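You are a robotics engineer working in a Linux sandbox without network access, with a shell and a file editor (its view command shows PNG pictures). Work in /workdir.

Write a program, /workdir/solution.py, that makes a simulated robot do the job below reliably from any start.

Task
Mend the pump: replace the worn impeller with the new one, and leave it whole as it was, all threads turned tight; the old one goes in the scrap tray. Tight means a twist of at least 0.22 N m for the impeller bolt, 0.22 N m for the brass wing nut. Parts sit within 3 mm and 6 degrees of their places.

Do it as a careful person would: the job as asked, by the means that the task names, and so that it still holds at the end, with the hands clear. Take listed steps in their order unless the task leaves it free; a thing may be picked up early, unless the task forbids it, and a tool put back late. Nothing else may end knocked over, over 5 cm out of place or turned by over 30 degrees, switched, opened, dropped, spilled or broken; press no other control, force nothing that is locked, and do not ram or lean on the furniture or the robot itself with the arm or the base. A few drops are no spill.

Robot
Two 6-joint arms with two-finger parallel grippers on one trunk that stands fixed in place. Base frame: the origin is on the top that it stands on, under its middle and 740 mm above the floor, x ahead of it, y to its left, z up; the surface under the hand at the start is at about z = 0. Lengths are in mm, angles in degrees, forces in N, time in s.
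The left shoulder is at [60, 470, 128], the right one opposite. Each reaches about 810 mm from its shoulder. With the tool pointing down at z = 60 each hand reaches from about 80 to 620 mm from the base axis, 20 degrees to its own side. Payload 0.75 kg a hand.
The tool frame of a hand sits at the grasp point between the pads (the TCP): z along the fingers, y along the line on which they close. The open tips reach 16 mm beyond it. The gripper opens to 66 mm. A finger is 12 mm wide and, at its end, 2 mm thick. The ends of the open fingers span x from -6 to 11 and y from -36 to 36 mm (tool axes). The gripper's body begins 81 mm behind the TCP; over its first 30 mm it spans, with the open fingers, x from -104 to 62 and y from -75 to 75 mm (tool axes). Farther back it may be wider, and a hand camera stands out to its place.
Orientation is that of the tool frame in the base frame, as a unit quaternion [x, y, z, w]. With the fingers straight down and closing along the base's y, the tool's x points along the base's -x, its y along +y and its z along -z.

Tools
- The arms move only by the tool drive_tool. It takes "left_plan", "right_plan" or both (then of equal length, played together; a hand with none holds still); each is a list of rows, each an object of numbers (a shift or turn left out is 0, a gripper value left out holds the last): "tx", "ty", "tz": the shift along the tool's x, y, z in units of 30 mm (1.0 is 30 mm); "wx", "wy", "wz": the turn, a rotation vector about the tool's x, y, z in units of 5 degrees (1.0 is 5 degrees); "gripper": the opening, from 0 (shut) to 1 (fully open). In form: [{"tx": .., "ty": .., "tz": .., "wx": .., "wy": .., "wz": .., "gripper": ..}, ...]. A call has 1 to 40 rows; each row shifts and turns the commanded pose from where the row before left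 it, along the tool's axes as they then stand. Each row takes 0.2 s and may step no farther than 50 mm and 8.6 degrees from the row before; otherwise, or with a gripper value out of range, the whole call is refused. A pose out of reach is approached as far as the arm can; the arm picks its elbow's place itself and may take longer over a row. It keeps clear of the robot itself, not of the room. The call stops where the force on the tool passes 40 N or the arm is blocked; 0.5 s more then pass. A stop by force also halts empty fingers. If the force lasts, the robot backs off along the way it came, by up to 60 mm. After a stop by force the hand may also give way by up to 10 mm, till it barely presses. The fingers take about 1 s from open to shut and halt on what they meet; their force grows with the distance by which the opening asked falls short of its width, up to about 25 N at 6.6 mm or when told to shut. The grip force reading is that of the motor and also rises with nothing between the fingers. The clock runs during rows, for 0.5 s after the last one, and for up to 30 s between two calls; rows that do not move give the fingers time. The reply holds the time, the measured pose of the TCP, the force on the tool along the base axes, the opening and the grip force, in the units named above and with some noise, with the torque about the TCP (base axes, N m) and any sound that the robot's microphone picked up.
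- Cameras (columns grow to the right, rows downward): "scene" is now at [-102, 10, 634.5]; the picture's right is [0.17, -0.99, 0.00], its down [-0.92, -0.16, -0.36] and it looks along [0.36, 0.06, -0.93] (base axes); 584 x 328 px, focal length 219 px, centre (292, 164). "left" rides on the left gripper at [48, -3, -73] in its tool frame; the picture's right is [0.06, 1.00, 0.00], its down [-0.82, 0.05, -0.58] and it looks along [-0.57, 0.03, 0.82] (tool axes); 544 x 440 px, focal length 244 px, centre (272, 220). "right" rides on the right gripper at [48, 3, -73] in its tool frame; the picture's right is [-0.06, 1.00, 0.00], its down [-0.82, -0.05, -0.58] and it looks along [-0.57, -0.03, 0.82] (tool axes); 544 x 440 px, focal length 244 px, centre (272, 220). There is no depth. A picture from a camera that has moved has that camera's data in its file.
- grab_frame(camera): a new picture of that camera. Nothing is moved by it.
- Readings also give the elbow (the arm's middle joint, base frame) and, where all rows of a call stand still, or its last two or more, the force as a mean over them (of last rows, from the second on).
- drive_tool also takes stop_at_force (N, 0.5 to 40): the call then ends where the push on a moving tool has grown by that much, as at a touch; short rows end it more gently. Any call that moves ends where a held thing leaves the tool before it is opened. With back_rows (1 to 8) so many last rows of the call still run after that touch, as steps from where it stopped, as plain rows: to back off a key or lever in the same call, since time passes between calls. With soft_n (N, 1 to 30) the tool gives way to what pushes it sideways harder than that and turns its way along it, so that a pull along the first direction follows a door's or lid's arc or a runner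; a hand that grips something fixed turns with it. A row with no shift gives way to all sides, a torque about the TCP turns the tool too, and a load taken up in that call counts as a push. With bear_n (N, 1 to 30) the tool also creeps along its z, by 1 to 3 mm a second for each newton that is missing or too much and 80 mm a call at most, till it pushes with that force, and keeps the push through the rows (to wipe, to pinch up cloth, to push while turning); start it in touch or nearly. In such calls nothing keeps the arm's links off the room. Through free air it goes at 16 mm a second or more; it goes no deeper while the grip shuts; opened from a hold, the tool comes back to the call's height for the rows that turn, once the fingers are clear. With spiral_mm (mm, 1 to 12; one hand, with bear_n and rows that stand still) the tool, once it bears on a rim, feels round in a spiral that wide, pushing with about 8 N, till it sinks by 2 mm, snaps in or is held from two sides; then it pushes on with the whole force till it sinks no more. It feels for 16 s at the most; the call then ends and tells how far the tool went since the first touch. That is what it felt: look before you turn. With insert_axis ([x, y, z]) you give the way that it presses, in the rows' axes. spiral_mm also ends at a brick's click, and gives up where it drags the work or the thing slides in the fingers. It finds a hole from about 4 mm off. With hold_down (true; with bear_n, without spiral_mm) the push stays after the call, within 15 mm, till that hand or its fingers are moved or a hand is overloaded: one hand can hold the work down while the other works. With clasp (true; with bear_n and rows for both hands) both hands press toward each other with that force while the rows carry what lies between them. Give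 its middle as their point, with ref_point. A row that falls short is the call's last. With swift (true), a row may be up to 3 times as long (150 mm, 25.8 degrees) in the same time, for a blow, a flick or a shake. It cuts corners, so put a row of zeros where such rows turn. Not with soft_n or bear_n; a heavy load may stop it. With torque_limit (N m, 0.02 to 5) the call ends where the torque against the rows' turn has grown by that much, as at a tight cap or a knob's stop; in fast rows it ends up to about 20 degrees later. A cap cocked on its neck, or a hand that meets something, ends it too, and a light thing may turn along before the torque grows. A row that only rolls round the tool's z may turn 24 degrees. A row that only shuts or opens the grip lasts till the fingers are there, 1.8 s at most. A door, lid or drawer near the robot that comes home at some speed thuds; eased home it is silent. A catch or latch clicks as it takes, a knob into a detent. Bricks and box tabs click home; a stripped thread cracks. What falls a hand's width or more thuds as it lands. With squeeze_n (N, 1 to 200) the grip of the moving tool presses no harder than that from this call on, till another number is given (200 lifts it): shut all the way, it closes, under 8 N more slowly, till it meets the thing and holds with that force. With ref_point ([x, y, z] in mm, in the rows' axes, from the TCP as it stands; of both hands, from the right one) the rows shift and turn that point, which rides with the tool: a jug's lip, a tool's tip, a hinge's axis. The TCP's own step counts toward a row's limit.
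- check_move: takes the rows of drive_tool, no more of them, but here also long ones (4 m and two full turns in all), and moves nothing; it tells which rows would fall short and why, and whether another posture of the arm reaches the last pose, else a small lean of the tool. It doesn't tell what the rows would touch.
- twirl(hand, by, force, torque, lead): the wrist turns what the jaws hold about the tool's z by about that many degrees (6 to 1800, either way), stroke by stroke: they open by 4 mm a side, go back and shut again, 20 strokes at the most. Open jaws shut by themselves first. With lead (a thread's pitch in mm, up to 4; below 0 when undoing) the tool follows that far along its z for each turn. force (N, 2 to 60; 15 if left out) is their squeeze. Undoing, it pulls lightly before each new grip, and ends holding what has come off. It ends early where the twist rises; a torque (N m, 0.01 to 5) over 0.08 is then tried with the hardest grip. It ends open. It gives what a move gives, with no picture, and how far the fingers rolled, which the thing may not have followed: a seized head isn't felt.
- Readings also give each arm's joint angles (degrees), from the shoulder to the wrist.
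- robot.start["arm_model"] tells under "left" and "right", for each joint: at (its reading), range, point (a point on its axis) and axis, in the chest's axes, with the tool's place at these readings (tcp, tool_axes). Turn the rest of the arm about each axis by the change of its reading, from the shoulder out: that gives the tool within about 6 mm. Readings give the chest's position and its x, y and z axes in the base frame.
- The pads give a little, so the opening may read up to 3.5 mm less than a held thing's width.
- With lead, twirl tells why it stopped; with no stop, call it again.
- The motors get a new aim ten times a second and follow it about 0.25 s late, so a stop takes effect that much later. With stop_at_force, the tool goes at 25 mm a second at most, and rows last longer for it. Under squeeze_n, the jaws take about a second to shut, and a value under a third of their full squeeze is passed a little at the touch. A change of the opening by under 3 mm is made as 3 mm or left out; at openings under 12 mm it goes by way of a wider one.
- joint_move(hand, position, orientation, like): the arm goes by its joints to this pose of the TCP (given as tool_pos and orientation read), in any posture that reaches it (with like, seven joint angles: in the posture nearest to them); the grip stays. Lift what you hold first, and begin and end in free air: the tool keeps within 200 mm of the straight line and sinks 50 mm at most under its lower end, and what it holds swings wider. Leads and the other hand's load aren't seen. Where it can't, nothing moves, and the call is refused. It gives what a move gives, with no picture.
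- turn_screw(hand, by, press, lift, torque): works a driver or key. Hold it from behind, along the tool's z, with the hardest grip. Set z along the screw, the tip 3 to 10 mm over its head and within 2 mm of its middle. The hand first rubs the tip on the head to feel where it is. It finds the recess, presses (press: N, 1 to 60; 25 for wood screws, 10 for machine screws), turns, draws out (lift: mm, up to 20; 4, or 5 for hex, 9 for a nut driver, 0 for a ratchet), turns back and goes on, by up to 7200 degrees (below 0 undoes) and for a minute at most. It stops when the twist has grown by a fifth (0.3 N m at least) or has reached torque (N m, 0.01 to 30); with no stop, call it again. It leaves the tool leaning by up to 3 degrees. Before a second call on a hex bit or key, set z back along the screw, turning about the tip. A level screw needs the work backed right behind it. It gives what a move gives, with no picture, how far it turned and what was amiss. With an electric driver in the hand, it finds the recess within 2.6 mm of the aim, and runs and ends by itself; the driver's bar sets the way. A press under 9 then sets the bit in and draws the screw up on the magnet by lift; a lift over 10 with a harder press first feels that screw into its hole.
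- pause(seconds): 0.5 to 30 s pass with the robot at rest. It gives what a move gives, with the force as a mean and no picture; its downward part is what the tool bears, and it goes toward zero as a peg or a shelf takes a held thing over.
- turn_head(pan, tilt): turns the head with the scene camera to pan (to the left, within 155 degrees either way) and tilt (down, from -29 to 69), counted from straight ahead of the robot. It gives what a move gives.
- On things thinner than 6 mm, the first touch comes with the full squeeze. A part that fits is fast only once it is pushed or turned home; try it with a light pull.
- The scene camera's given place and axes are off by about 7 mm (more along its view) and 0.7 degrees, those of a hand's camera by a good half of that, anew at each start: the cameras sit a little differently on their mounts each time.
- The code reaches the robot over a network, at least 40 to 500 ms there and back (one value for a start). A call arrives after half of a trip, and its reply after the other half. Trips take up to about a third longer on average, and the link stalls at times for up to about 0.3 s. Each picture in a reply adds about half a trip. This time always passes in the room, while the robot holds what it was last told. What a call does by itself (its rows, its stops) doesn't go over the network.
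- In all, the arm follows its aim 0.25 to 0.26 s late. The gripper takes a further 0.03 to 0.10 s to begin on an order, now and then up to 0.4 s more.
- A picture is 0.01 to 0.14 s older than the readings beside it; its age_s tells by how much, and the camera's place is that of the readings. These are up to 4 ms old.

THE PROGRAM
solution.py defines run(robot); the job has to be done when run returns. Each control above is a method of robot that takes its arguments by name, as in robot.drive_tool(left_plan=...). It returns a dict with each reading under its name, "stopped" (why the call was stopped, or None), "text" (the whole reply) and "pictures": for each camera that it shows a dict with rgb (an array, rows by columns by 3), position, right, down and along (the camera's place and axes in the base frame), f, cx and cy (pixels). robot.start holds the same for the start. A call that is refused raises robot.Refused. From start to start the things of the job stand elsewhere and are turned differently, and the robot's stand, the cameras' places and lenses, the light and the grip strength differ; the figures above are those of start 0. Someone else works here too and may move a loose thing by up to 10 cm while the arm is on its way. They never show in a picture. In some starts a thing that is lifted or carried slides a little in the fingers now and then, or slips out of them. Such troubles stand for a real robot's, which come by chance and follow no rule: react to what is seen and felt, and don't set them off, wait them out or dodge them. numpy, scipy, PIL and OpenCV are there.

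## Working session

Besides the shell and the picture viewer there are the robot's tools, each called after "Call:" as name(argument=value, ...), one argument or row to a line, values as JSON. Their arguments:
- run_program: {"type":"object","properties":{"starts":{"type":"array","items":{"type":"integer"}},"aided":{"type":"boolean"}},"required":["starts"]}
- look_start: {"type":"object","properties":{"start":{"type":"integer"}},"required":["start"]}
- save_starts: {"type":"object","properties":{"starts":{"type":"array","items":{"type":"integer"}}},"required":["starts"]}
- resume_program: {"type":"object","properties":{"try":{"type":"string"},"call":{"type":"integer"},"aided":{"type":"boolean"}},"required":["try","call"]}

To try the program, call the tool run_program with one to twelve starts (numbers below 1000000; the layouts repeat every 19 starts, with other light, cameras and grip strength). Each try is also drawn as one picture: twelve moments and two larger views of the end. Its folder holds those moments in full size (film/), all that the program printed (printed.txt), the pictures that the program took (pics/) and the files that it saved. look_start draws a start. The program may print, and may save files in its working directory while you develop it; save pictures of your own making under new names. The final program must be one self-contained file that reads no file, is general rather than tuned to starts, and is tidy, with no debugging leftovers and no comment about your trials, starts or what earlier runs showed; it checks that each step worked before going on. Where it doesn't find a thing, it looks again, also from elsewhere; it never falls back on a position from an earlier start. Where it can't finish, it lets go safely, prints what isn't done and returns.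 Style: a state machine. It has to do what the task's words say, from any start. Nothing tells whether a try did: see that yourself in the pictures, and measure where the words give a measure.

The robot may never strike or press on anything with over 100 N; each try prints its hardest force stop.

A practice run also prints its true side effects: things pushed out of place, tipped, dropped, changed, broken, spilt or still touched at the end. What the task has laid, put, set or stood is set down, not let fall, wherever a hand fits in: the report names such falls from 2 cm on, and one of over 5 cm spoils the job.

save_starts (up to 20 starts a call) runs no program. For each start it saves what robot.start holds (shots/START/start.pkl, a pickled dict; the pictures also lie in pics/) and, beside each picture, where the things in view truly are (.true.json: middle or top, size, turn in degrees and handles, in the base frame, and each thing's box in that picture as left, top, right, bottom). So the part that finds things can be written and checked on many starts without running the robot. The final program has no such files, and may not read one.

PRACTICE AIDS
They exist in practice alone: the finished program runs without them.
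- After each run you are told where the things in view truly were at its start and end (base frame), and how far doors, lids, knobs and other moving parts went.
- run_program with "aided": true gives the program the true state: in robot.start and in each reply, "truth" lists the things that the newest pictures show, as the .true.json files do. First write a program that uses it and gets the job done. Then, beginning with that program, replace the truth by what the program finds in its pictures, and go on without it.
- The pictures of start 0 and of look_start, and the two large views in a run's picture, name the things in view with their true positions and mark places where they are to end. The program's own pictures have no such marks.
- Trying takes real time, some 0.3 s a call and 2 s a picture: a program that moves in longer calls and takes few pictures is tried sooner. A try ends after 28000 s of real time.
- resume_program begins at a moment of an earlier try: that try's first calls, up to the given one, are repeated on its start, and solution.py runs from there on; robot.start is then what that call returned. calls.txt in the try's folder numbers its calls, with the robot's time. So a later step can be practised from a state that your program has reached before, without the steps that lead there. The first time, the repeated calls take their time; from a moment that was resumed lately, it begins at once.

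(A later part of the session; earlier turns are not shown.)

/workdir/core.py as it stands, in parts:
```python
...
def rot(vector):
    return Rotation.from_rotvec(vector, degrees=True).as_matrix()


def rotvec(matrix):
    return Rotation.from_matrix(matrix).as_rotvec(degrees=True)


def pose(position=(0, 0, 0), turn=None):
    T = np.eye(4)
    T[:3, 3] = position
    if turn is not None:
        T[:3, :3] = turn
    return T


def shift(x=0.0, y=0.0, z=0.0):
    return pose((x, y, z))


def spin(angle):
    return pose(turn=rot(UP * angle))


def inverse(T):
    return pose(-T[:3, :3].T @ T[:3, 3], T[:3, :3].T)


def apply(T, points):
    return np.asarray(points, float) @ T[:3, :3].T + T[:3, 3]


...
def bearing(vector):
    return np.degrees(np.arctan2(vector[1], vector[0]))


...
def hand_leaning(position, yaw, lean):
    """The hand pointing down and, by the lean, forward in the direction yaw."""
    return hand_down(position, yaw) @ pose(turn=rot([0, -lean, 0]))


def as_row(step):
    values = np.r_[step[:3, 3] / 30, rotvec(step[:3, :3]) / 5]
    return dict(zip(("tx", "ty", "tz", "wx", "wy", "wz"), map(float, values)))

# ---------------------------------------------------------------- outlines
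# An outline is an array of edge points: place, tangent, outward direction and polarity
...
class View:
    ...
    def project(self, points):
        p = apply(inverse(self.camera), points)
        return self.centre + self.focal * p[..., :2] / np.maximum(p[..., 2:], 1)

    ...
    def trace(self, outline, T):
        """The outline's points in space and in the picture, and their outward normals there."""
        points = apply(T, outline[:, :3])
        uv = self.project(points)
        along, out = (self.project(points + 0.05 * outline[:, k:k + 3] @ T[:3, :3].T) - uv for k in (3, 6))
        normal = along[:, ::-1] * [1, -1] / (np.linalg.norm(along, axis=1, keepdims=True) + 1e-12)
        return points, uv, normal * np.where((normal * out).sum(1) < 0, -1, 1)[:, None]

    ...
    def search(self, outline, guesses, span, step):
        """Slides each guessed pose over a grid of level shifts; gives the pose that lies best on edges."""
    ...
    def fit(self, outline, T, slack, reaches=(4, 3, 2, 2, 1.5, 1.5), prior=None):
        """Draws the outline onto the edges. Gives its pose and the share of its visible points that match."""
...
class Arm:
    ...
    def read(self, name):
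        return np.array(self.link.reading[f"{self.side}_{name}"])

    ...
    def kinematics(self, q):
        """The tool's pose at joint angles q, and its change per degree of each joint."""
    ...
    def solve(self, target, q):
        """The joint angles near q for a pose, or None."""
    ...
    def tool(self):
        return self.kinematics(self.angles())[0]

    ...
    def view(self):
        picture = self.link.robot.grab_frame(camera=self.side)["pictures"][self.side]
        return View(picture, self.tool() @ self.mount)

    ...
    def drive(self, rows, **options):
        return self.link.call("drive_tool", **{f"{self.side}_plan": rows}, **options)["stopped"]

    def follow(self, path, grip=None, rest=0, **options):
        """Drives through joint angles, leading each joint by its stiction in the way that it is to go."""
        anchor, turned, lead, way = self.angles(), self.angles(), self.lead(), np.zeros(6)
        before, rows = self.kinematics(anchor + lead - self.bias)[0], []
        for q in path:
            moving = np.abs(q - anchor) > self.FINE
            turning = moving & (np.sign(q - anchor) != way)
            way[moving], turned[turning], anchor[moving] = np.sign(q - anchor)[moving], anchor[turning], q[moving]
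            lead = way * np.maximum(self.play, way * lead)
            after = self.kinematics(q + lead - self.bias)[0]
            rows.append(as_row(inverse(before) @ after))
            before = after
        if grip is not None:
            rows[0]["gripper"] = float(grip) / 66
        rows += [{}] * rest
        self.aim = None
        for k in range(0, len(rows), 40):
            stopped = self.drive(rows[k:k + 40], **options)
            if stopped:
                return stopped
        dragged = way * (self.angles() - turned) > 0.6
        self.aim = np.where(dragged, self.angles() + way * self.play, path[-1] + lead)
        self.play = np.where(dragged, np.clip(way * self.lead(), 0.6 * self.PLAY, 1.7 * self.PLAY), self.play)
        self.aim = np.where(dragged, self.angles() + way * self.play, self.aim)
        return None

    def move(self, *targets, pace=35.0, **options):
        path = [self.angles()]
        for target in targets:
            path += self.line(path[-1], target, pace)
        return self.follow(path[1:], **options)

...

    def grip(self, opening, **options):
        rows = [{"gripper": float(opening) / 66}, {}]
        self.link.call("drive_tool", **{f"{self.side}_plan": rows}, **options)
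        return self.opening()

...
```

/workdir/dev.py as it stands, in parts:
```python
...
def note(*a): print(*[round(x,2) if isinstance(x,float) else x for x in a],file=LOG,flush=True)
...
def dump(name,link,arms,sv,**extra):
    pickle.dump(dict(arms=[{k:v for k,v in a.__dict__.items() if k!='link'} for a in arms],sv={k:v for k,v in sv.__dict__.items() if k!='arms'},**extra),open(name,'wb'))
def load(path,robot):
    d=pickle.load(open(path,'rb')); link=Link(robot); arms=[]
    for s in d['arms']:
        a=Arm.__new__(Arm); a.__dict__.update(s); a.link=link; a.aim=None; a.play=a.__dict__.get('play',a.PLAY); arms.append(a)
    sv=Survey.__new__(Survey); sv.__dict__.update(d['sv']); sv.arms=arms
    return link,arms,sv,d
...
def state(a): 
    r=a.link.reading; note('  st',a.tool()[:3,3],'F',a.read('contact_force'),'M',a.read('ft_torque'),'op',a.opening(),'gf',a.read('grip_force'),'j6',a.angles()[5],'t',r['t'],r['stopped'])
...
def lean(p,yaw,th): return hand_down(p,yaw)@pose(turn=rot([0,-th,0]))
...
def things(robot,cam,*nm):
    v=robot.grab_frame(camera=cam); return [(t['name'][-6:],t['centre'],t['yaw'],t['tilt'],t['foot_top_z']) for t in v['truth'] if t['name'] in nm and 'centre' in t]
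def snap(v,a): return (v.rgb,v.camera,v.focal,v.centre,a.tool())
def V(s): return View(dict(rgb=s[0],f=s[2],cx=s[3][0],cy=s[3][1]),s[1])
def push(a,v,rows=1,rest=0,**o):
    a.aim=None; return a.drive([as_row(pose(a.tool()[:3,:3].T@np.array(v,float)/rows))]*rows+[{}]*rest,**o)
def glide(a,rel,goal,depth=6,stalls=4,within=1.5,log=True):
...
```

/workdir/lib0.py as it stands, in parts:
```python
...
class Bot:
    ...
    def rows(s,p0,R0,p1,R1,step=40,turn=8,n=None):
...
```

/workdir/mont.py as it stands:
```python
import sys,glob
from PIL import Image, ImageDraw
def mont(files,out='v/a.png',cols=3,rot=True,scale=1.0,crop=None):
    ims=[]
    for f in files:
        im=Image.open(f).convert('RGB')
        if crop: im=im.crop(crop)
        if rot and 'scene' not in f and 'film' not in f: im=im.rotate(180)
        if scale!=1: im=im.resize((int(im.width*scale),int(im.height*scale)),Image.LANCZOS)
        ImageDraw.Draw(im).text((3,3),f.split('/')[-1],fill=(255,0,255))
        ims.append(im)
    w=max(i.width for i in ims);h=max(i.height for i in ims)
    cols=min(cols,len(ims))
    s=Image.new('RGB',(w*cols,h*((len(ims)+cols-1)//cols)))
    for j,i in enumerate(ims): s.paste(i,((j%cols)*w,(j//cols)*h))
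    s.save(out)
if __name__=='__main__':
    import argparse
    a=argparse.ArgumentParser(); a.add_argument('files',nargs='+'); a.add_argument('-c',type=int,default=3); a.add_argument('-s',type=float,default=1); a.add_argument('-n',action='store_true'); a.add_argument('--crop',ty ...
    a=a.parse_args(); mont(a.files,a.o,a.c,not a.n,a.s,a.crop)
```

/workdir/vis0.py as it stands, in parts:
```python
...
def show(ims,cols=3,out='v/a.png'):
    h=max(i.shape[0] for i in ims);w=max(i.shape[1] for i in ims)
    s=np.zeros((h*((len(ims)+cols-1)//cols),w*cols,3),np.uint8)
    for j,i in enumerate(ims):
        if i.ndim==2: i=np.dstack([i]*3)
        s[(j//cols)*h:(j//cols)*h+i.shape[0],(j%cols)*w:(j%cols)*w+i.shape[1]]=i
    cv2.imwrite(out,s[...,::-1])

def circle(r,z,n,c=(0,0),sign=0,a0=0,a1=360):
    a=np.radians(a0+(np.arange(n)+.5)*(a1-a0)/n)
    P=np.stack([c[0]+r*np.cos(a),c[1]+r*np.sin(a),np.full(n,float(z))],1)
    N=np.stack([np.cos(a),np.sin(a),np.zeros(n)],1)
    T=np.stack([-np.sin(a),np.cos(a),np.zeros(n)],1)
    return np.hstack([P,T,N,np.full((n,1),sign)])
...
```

View /workdir/v/a.png

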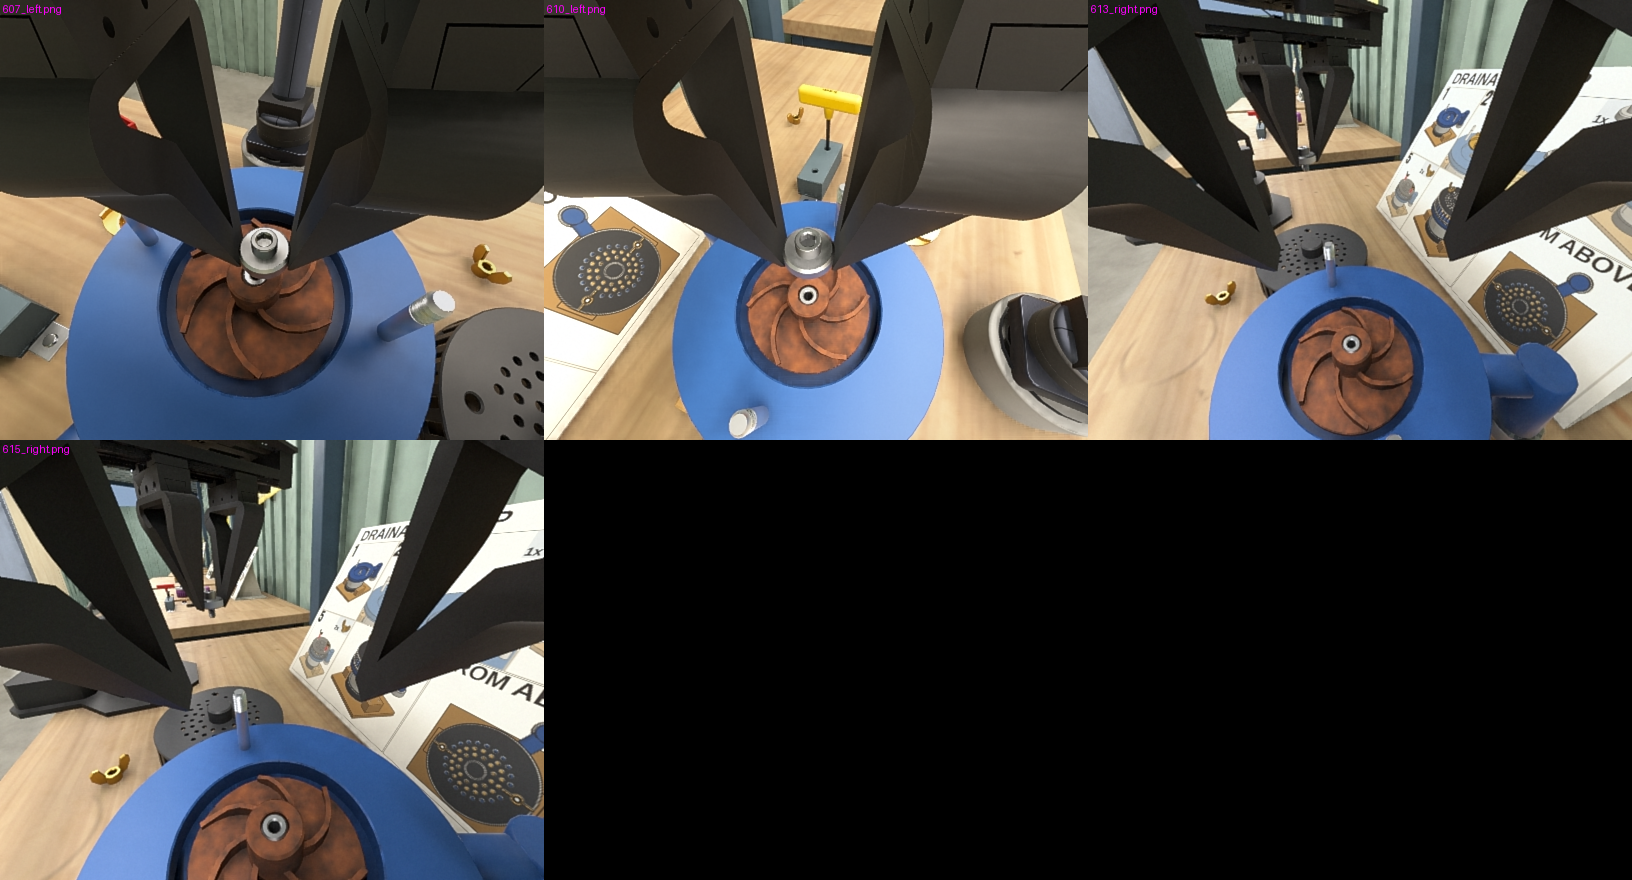

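```bash
cd /workdir; python - <<'E'
s=open('core.py').read()
s=s.replace("            rows.append(as_row(inverse(before) @ after))\n","            rows += as_rows(inverse(before) @ after)\n")
a=s.index('def as_row(step)'); b=s.index('# ---------------------------------------------------------------- outlines')
s=s[:a]+'''def as_rows(step):
    """A step in the tool's axes, as rows for drive_tool that are short enough."""
    turn = rotvec(step[:3, :3])
    count = int(max(np.linalg.norm(step[:3, 3]) / 48, np.linalg.norm(turn) / 8.4)) + 1
    parts = [rot(-turn * k / count) @ step[:3, 3] / count for k in range(count)]
    return [dict(zip(("tx", "ty", "tz", "wx", "wy", "wz"), map(float, np.r_[p / 30, turn / count / 5]))) for p in parts]

'''+s[b:]
open('core.py','w').write(s)
s=open('dev.py').read()
s=s.replace("[as_row(pose(a.tool()[:3,:3].T@np.array(v,float)/rows))]*rows","as_rows(pose(a.tool()[:3,:3].T@np.array(v,float)/rows))*rows")
open('dev.py','w').write(s)
E
cat > solution.py <<'E'
import sys; sys.path.insert(0,'/workdir')
from dev import *
def run(robot):
    link,(L,R),sv,d=load('/workdir/runs/035_start14/state.pkl',robot); a=R; rel=d['rel']; c=d['c']; shots=[]; G=d['G']
    def shot(a): shots.append(snap(a.view(),a))
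    p=np.array([190.,50.3,118]); az=bearing(p-a.shoulder); shot(a)
    a.move(lean(p+[0,-20,110],az,25))
    n=np.array([122,-127,20.]); az=bearing(n-a.shoulder)
    a.move(lean(n+[0,0,200],az,25)); a.move(lean(n+[0,0,70],az,25),rest=2); shot(a);  a.move(lean(n+[0,0,22],az,25),rest=2); shot(a)
    a.move(lean(n+[0,0,25],az,0),rest=2); shot(a)
    a.move(lean(n+[0,-25,30],az,55),rest=2); shot(a)
    a.move(lean(n+[0,0,200],az,25))
    dump('state.pkl',link,[L,R],sv,shots=shots,rel=rel,c=c,hole=d['hole'],G=G)
E
```

```text
(no output)
```

Call:
resume_program(
  try="036_start14",
  call=551,
  aided=true,
)

```text
start 14: the program ran to its end; ended at 804 s after 12 calls; force stops 0; side effects: pump bolt is still touched; picture: runs/037_start14/film.png
truly, at the start (base frame, mm): new impeller middle [122.0, -127.0, 10.0], turned -100.0 degrees; pump strainer middle [190.0, 50.0, 134.0], turned -90.0 degrees; brass wing nut middle [190.0, 112.0, 154.0], turned -90.0 degrees; brass wing nut middle [190.0, -12.0, 154.0], turned -90.0 degrees; worn impeller middle [190.0, 50.0, 108.0], turned -90.0 degrees; scrap tray top [63.0, -282.0, 4.0], turned 75.0 degrees; yellow hex key middle [259.0, -186.0, 62.0], turned 0.0 degrees; leaflet middle [446.0, 203.0, 133.0], turned -88.0 degrees; scrap tray middle [63.0, -282.0, 15.0], turned -105.0 degrees
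truly, at the end (base frame, mm): new impeller middle [122.0, -127.0, 10.0], turned -100.0 degrees; pump strainer middle [185.0, 257.0, 26.0], turned -90.0 degrees; impeller bolt middle [186.0, 186.0, 197.0], turned 33.0 degrees; brass wing nut middle [58.0, 232.0, 12.0], turned -148.0 degrees; worn impeller middle [190.0, 50.0, 108.0], turned -91.0 degrees; scrap tray top [63.0, -282.0, 4.0], turned 75.0 degrees; yellow hex key middle [259.0, -183.0, 62.0], turned 0.0 degrees; scrap tray middle [63.0, -282.0, 15.0], turned -105.0 degrees; leaflet middle [446.0, 203.0, 133.0], turned -88.0 degrees
```

```bash
cd /workdir; tail -1 runs/037_start14/calls.txt; cat > t30.py <<'E'
from dev import *
import vis0,sys
S=pickle.load(open('runs/037_start14/state.pkl','rb'))['shots']; ims=[]
for i,s in enumerate(S):
    v=V(s); c=np.array([191.7,50.6,97.]) if i==0 else np.array([122,-127,0.])
    O=np.vstack([circle(40,3,80),circle(13,20,40),circle(6,20,20)])
    T=v.search(O,[pose(c+[0,0,z]) for z in (-3,0,3)],8,.5); T,sh=v.fit(O,T,[5,5,5,1,1,.1]); print(T[:3,3],sh)
    u=v.project(T[:3,3]+[0,0,8]); k=3 if i!=1 else 4; w=200//k+25
    M=np.array([[-k,0,270+k*u[0]],[0,-k,220+k*u[1]]]); im=cv2.warpAffine(v.rgb,M,(540,440),flags=cv2.INTER_CUBIC)
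    for p in v.trace(O,T)[1][::2]: q=M@np.r_[p-.5,1]; cv2.circle(im,(int(q[0]),int(q[1])),1,(0,255,0),-1)
    ims.append(im)
vis0.show(ims,3)
E
python t30.py
```

```text
563 803.4 s drive_tool
[191.37  49.83  99.44] 0.6261682242990654
[ 124.84 -125.85   -0.17] 0.6854838709677419
[ 124.56 -126.2     0.19] 0.7
[ 124.47 -125.51   -0.11] 0.6571428571428571
[ 124.12 -125.66   -0.15] 0.5714285714285714
```

View /workdir/v/a.png

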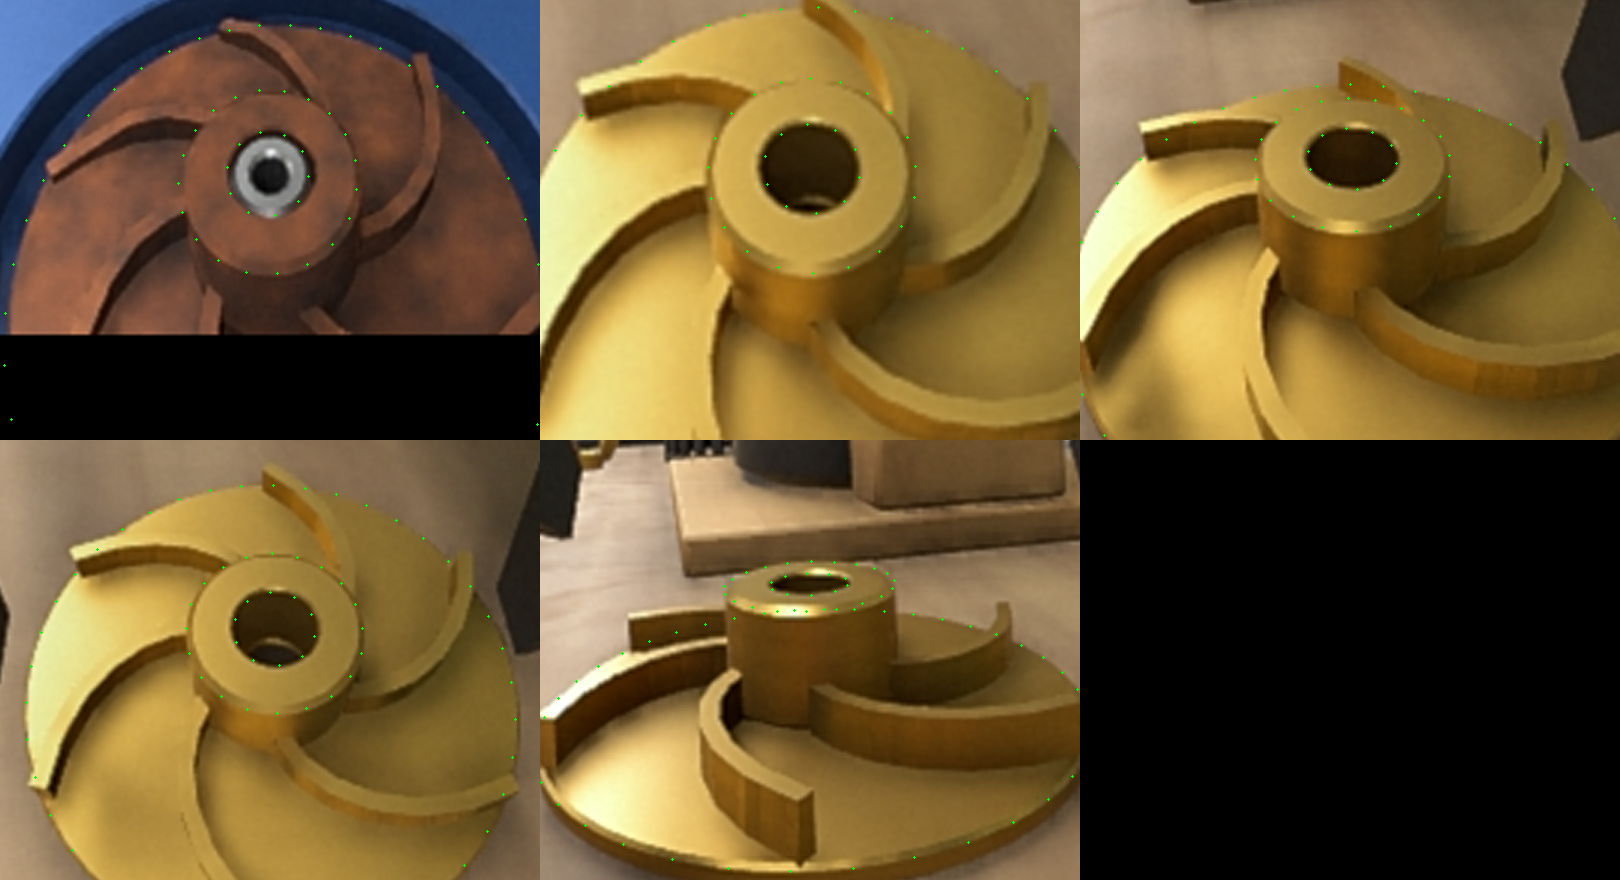

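```bash
cd /workdir; python - <<'E'
s=open('core.py').read()
a=s.index('    def grip(self')
s=s[:a]+'''    def push(self, way, rest=0, **options):
        """Shifts the aim along the base's axes without turning it."""
        step = pose(self.tool()[:3, :3].T @ way)
        if self.aim is not None:
            self.aim = self.solve(pose(way) @ self.kinematics(self.aim)[0], self.aim)
        return self.drive(as_rows(step) + [{}] * rest, **options)

    def glide(self, point, goal, beyond=0.0, force=4.0, near=6.0):
        """Steers a point of the hand up or down along the plumb line through goal, in short steps.

        Ends past goal by `beyond`, or where the hand bears with `force`. Gives how far short of goal it ended."""
        frame = spin(bearing(goal - self.shoulder))[:3, :3]
        errors, free = [(apply(self.tool(), point) - goal) @ frame], []
        way = -np.sign(errors[0][2])
        for _ in range(90):
            error = errors[-1]
            if way * error[2] > beyond - 0.7:
                break
            size = np.clip((-way * error[2] - near) / 3, 1, 3)
            side = np.clip(-0.6 * error[:2], -size * np.array([0.5, 1]), size * np.array([0.5, 1]))
            stopped = self.push(frame @ np.r_[side, way * size])
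            errors.append((apply(self.tool(), point) - goal) @ frame)
            load = -way * self.read("contact_force")[2]
            gained = [way * (errors[-1][2] - before[2]) for before in errors[::-1]]
            if gained[1] > 0.5:
                free.append(load)
            stalled = len(gained) > 2 and gained[2] < 0.5 * size
            if stopped or stalled and load > force + (np.median(free) if free else 14):
                break
            if len(gained) > 12 and gained[12] < 1:
                break
        note('    glide', len(errors), np.median(free) if free else None, load if len(errors)>1 else 0, np.round(np.array(errors[-5:]).T, 1).tolist())
        return -way * errors[-1][2]

'''+s[a:]
open('core.py','w').write(s)
E
cat > solution.py <<'E'
import sys; sys.path.insert(0,'/workdir')
from dev import *
IMP=np.vstack([circle(40,3,80),circle(13,19.5,40),circle(6.2,20,20,polarity=1)])
H=np.vstack([circle(84,0,120),circle(46.4,0,80)])
PAD=np.array([4,0,11.5])
def run(robot):
    link,(L,R),sv,d=load('/workdir/runs/037_start14/state.pkl',robot); a=R; rel=d['rel']; c=d['c']; shots=[]
    def find(O,T,span=8,slack=(5,5,5,1,1,.1)):
        v=a.view(); shots.append(snap(v,a)); T=v.search(O,[shift(z=z)@T for z in (-3,0,3)],span,.7); T,s=v.fit(O,T,slack); note('found',T[:3,3],rotvec(T[:3,:3]),s); return T
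    def tr(): note(things(robot,'scene','worn impeller','new impeller'))
    def take(p,yaw):
        G=hand_leaning(p+[0,0,16.5],yaw,22)@pose(-PAD)
        a.move(shift(z=55)@G,grip=45); T=find(IMP,pose(p)); G=pose(T[:3,3]-p)@G; p=T[:3,3]
        a.move(shift(z=22)@G); a.glide(PAD,p+[0,0,16.5]); a.grip(0); state(a)
        held=inverse(a.tool())@find(IMP,pose(p),3)
        a.glide(held[:3,3],p+[0,0,30],near=0); state(a)
        return inverse(a.tool())@find(IMP,a.tool()@held,3,(3,3,3,3,3,.1))
    p=np.array([191,50,98.]); az=bearing(p-a.shoulder)
    a.move(hand_leaning([180,0,220],az,22))
    held=take(p,az); tr()
    def put(p,yaw):
        v=held[:3,:3].T@[0,0,1]; T=hand_leaning([0,0,0],yaw,22); return pose(p-apply(T,held[:3,3]))@T
    a.move(put(p+[0,0,80],az)); t=np.array([63,-282,4.]); y=bearing(t-a.shoulder)
    a.move(put(t+[0,0,170],y)); a.move(put(t+[0,0,25],y)); a.glide(held[:3,3],t,beyond=8,force=3); state(a); a.grip(45); a.move(shift(z=120)@a.tool()); tr()
    n=np.array([123,-126,0.]); held=take(n,bearing(n-a.shoulder)); tr()
    a.move(put(n+[0,0,180],az)); a.move(put(p+[0,0,80],az)); a.move(put(p+[0,0,42],az))
    P=find(H,pose(p+[0,0,10]),6,(5,5,2,.5,.5,.1)); held=inverse(a.tool())@find(IMP,a.tool()@held,3,(3,3,3,3,3,.1))
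    r=a.glide(held[:3,3],P[:3,3]-[0,0,10],beyond=8,force=5,near=22); state(a); tr(); a.grip(45); a.move(shift(z=60)@a.tool()); find(IMP,pose(p)); tr()
    a.move(hand_leaning([200,-200,250],az,10))
    dump('state.pkl',link,[L,R],sv,shots=shots,rel=rel,c=c,hole=d['hole'])
E
```

```text
(no output)
```

Call:
resume_program(
  try="037_start14",
  call=563,
  aided=true,
)

```text
start 14: the program ran to its end; ended at 935 s after 142 calls; force stops 2, the hardest at 40 N; side effects: pump bolt is still touched; picture: runs/038_start14/film.png
truly, at the start (base frame, mm): new impeller middle [122.0, -127.0, 10.0], turned -100.0 degrees; pump strainer middle [190.0, 50.0, 134.0], turned -90.0 degrees; brass wing nut middle [190.0, 112.0, 154.0], turned -90.0 degrees; brass wing nut middle [190.0, -12.0, 154.0], turned -90.0 degrees; worn impeller middle [190.0, 50.0, 108.0], turned -90.0 degrees; scrap tray top [63.0, -282.0, 4.0], turned 75.0 degrees; yellow hex key middle [259.0, -186.0, 62.0], turned 0.0 degrees; leaflet middle [446.0, 203.0, 133.0], turned -88.0 degrees; scrap tray middle [63.0, -282.0, 15.0], turned -105.0 degrees
truly, at the end (base frame, mm): new impeller middle [192.0, 54.0, 122.0], turned -97.0 degrees; pump strainer middle [185.0, 257.0, 26.0], turned -90.0 degrees; impeller bolt middle [194.0, 189.0, 217.0], turned 38.0 degrees; brass wing nut middle [58.0, 232.0, 12.0], turned -148.0 degrees; brass wing nut middle [354.0, -276.0, 12.0], turned -113.0 degrees; worn impeller middle [183.0, 6.0, 122.0], turned 123.0 degrees; scrap tray top [63.0, -282.0, 4.0], turned 75.0 degrees; yellow hex key middle [259.0, -183.0, 62.0], turned 0.0 degrees; leaflet middle [446.0, 203.0, 133.0], turned -88.0 degrees; scrap tray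 middle [63.0, -282.0, 15.0], turned -105.0 degrees
```

```bash
cd /workdir; cat runs/038_start14/log.txt; tail -1 runs/038_start14/calls.txt; python mont.py $(ls runs/038_start14/pics/*right.png | sed -n '2p;3p;5p;6p;7p;9p') -c 3 -s .8
```

```text
found [191.78  50.19  99.17] [ 0.82  0.1  -0.  ] 0.77
    glide 16 5.8 5.6 [[0.2, 0.2, 0.4, 0.2, 0.1], [-0.3, -0.3, -0.4, -0.4, -0.1], [4.5, 3.2, 2.1, 1.6, 0.4]]
  st [191.69  49.54 127.9 ] F [0.7 1.9 9.1] M [-0.34  0.16  0.04] op 25.2 gf 33.4 j6 -0.89 t 822.9 None
found [191.73  49.75  99.43] [ 0.74  0.03 -0.  ] 0.66
    glide 19 8.15 7.6 [[-0.2, 0.6, 0.3, -0.0, 0.8], [-0.1, 0.0, -0.0, 0.0, -0.3], [-5.7, -3.0, -2.7, -2.6, -0.1]]
  st [192.46  51.52 157.55] F [ -3.1 -12.8  -7.6] M [ 0.21 -0.11  0.02] op 25.2 gf 33.4 j6 -0.96 t 839.5 None
found [192.36  51.2  129.04] [-0.11  0.4  -0.01] 0.67
[('peller', [122.0, -127.0, 10.0], -100.0, 0, [0.0, 20.0]), ('peller', [191.0, 52.0, 138.0], -91.0, 1, [127.0, 148.0])]
    glide 27 6.5 4.1 [[-2.9, -2.9, -2.9, -2.9, -2.9], [-0.1, -0.2, -0.2, -0.2, -0.2], [11.5, 11.4, 11.4, 11.2, 11.2]]
  st [  62.95 -285.78   43.72] F [ 0.5 -2.3  4.1] M [-0.07  0.03 -0.02] op 0.0 gf 26.3 j6 1.23 t 869.4 None
[('peller', [122.0, -127.0, 10.0], -100.0, 0, [0.0, 20.0]), ('peller', [183.0, 10.0, 122.0], 124.0, 134, [75.0, 168.0])]
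found [ 124.07 -126.66   -0.18] [ 0.72  0.19 -0.  ] 0.77
    glide 15 6.3 6.4 [[0.2, 0.3, 0.4, -0.4, -0.3], [0.2, -0.3, -0.2, -0.2, -0.3], [5.5, 4.5, 2.9, 2.1, 0.5]]
  st [ 123.8  -127.78   28.75] F [-0.5 -0.1  7.4] M [-0.06 -0.02  0.02] op 25.5 gf 32.8 j6 1.03 t 890.5 None
found [ 124.26 -126.16    0.3 ] [ 0.38 -0.15 -0.  ] 0.59
    glide 19 12.2 11.9 [[0.1, 0.6, 0.3, 0.0, -0.1], [-0.2, -0.3, -0.3, -0.1, -0.2], [-5.4, -3.9, -1.9, -0.8, -0.0]]
  st [ 124.09 -127.     58.31] F [ -0.1   1.1 -11.9] M [ 0.25 -0.09  0.03] op 25.5 gf 32.4 j6 0.44 t 906.8 None
found [ 124.79 -126.08   29.92] [-0.63  1.08  0.13] 0.47
[('peller', [122.0, -126.0, 40.0], -100.0, 1, [29.0, 51.0]), ('peller', [183.0, 10.0, 122.0], 124.0, 134, [75.0, 168.0])]
found [190.8   48.16 110.74] [ 0.03  0.04 -0.  ] 0.25
found [192.31  51.47 138.64] [ 2.01  0.08 -3.75] 0.68
    glide 20 3.9 8.3 [[0.2, 0.1, 0.2, 0.2, 0.2], [1.3, 1.2, 1.3, 1.2, 1.2], [23.0, 23.0, 23.0, 23.0, 23.1]]
  st [189.27  45.34 151.73] F [ 2.1 29.4  8.3] M [-0.26 -0.05 -0.09] op 25.5 gf 32.9 j6 -1.01 t 929.7 None
[('peller', [188.0, 47.0, 131.0], -100.0, 23, [104.0, 159.0]), ('peller', [183.0, 6.0, 122.0], 123.0, 129, [75.0, 170.0])]
found [195.87  54.7   94.37] [-0.22  0.73  0.  ] 0.31
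[('peller', [192.0, 54.0, 122.0], -97.0, 26, [90.0, 154.0]), ('peller', [183.0, 6.0, 122.0], 123.0, 129, [75.0, 170.0])]
705 935.0 s drive_tool
```

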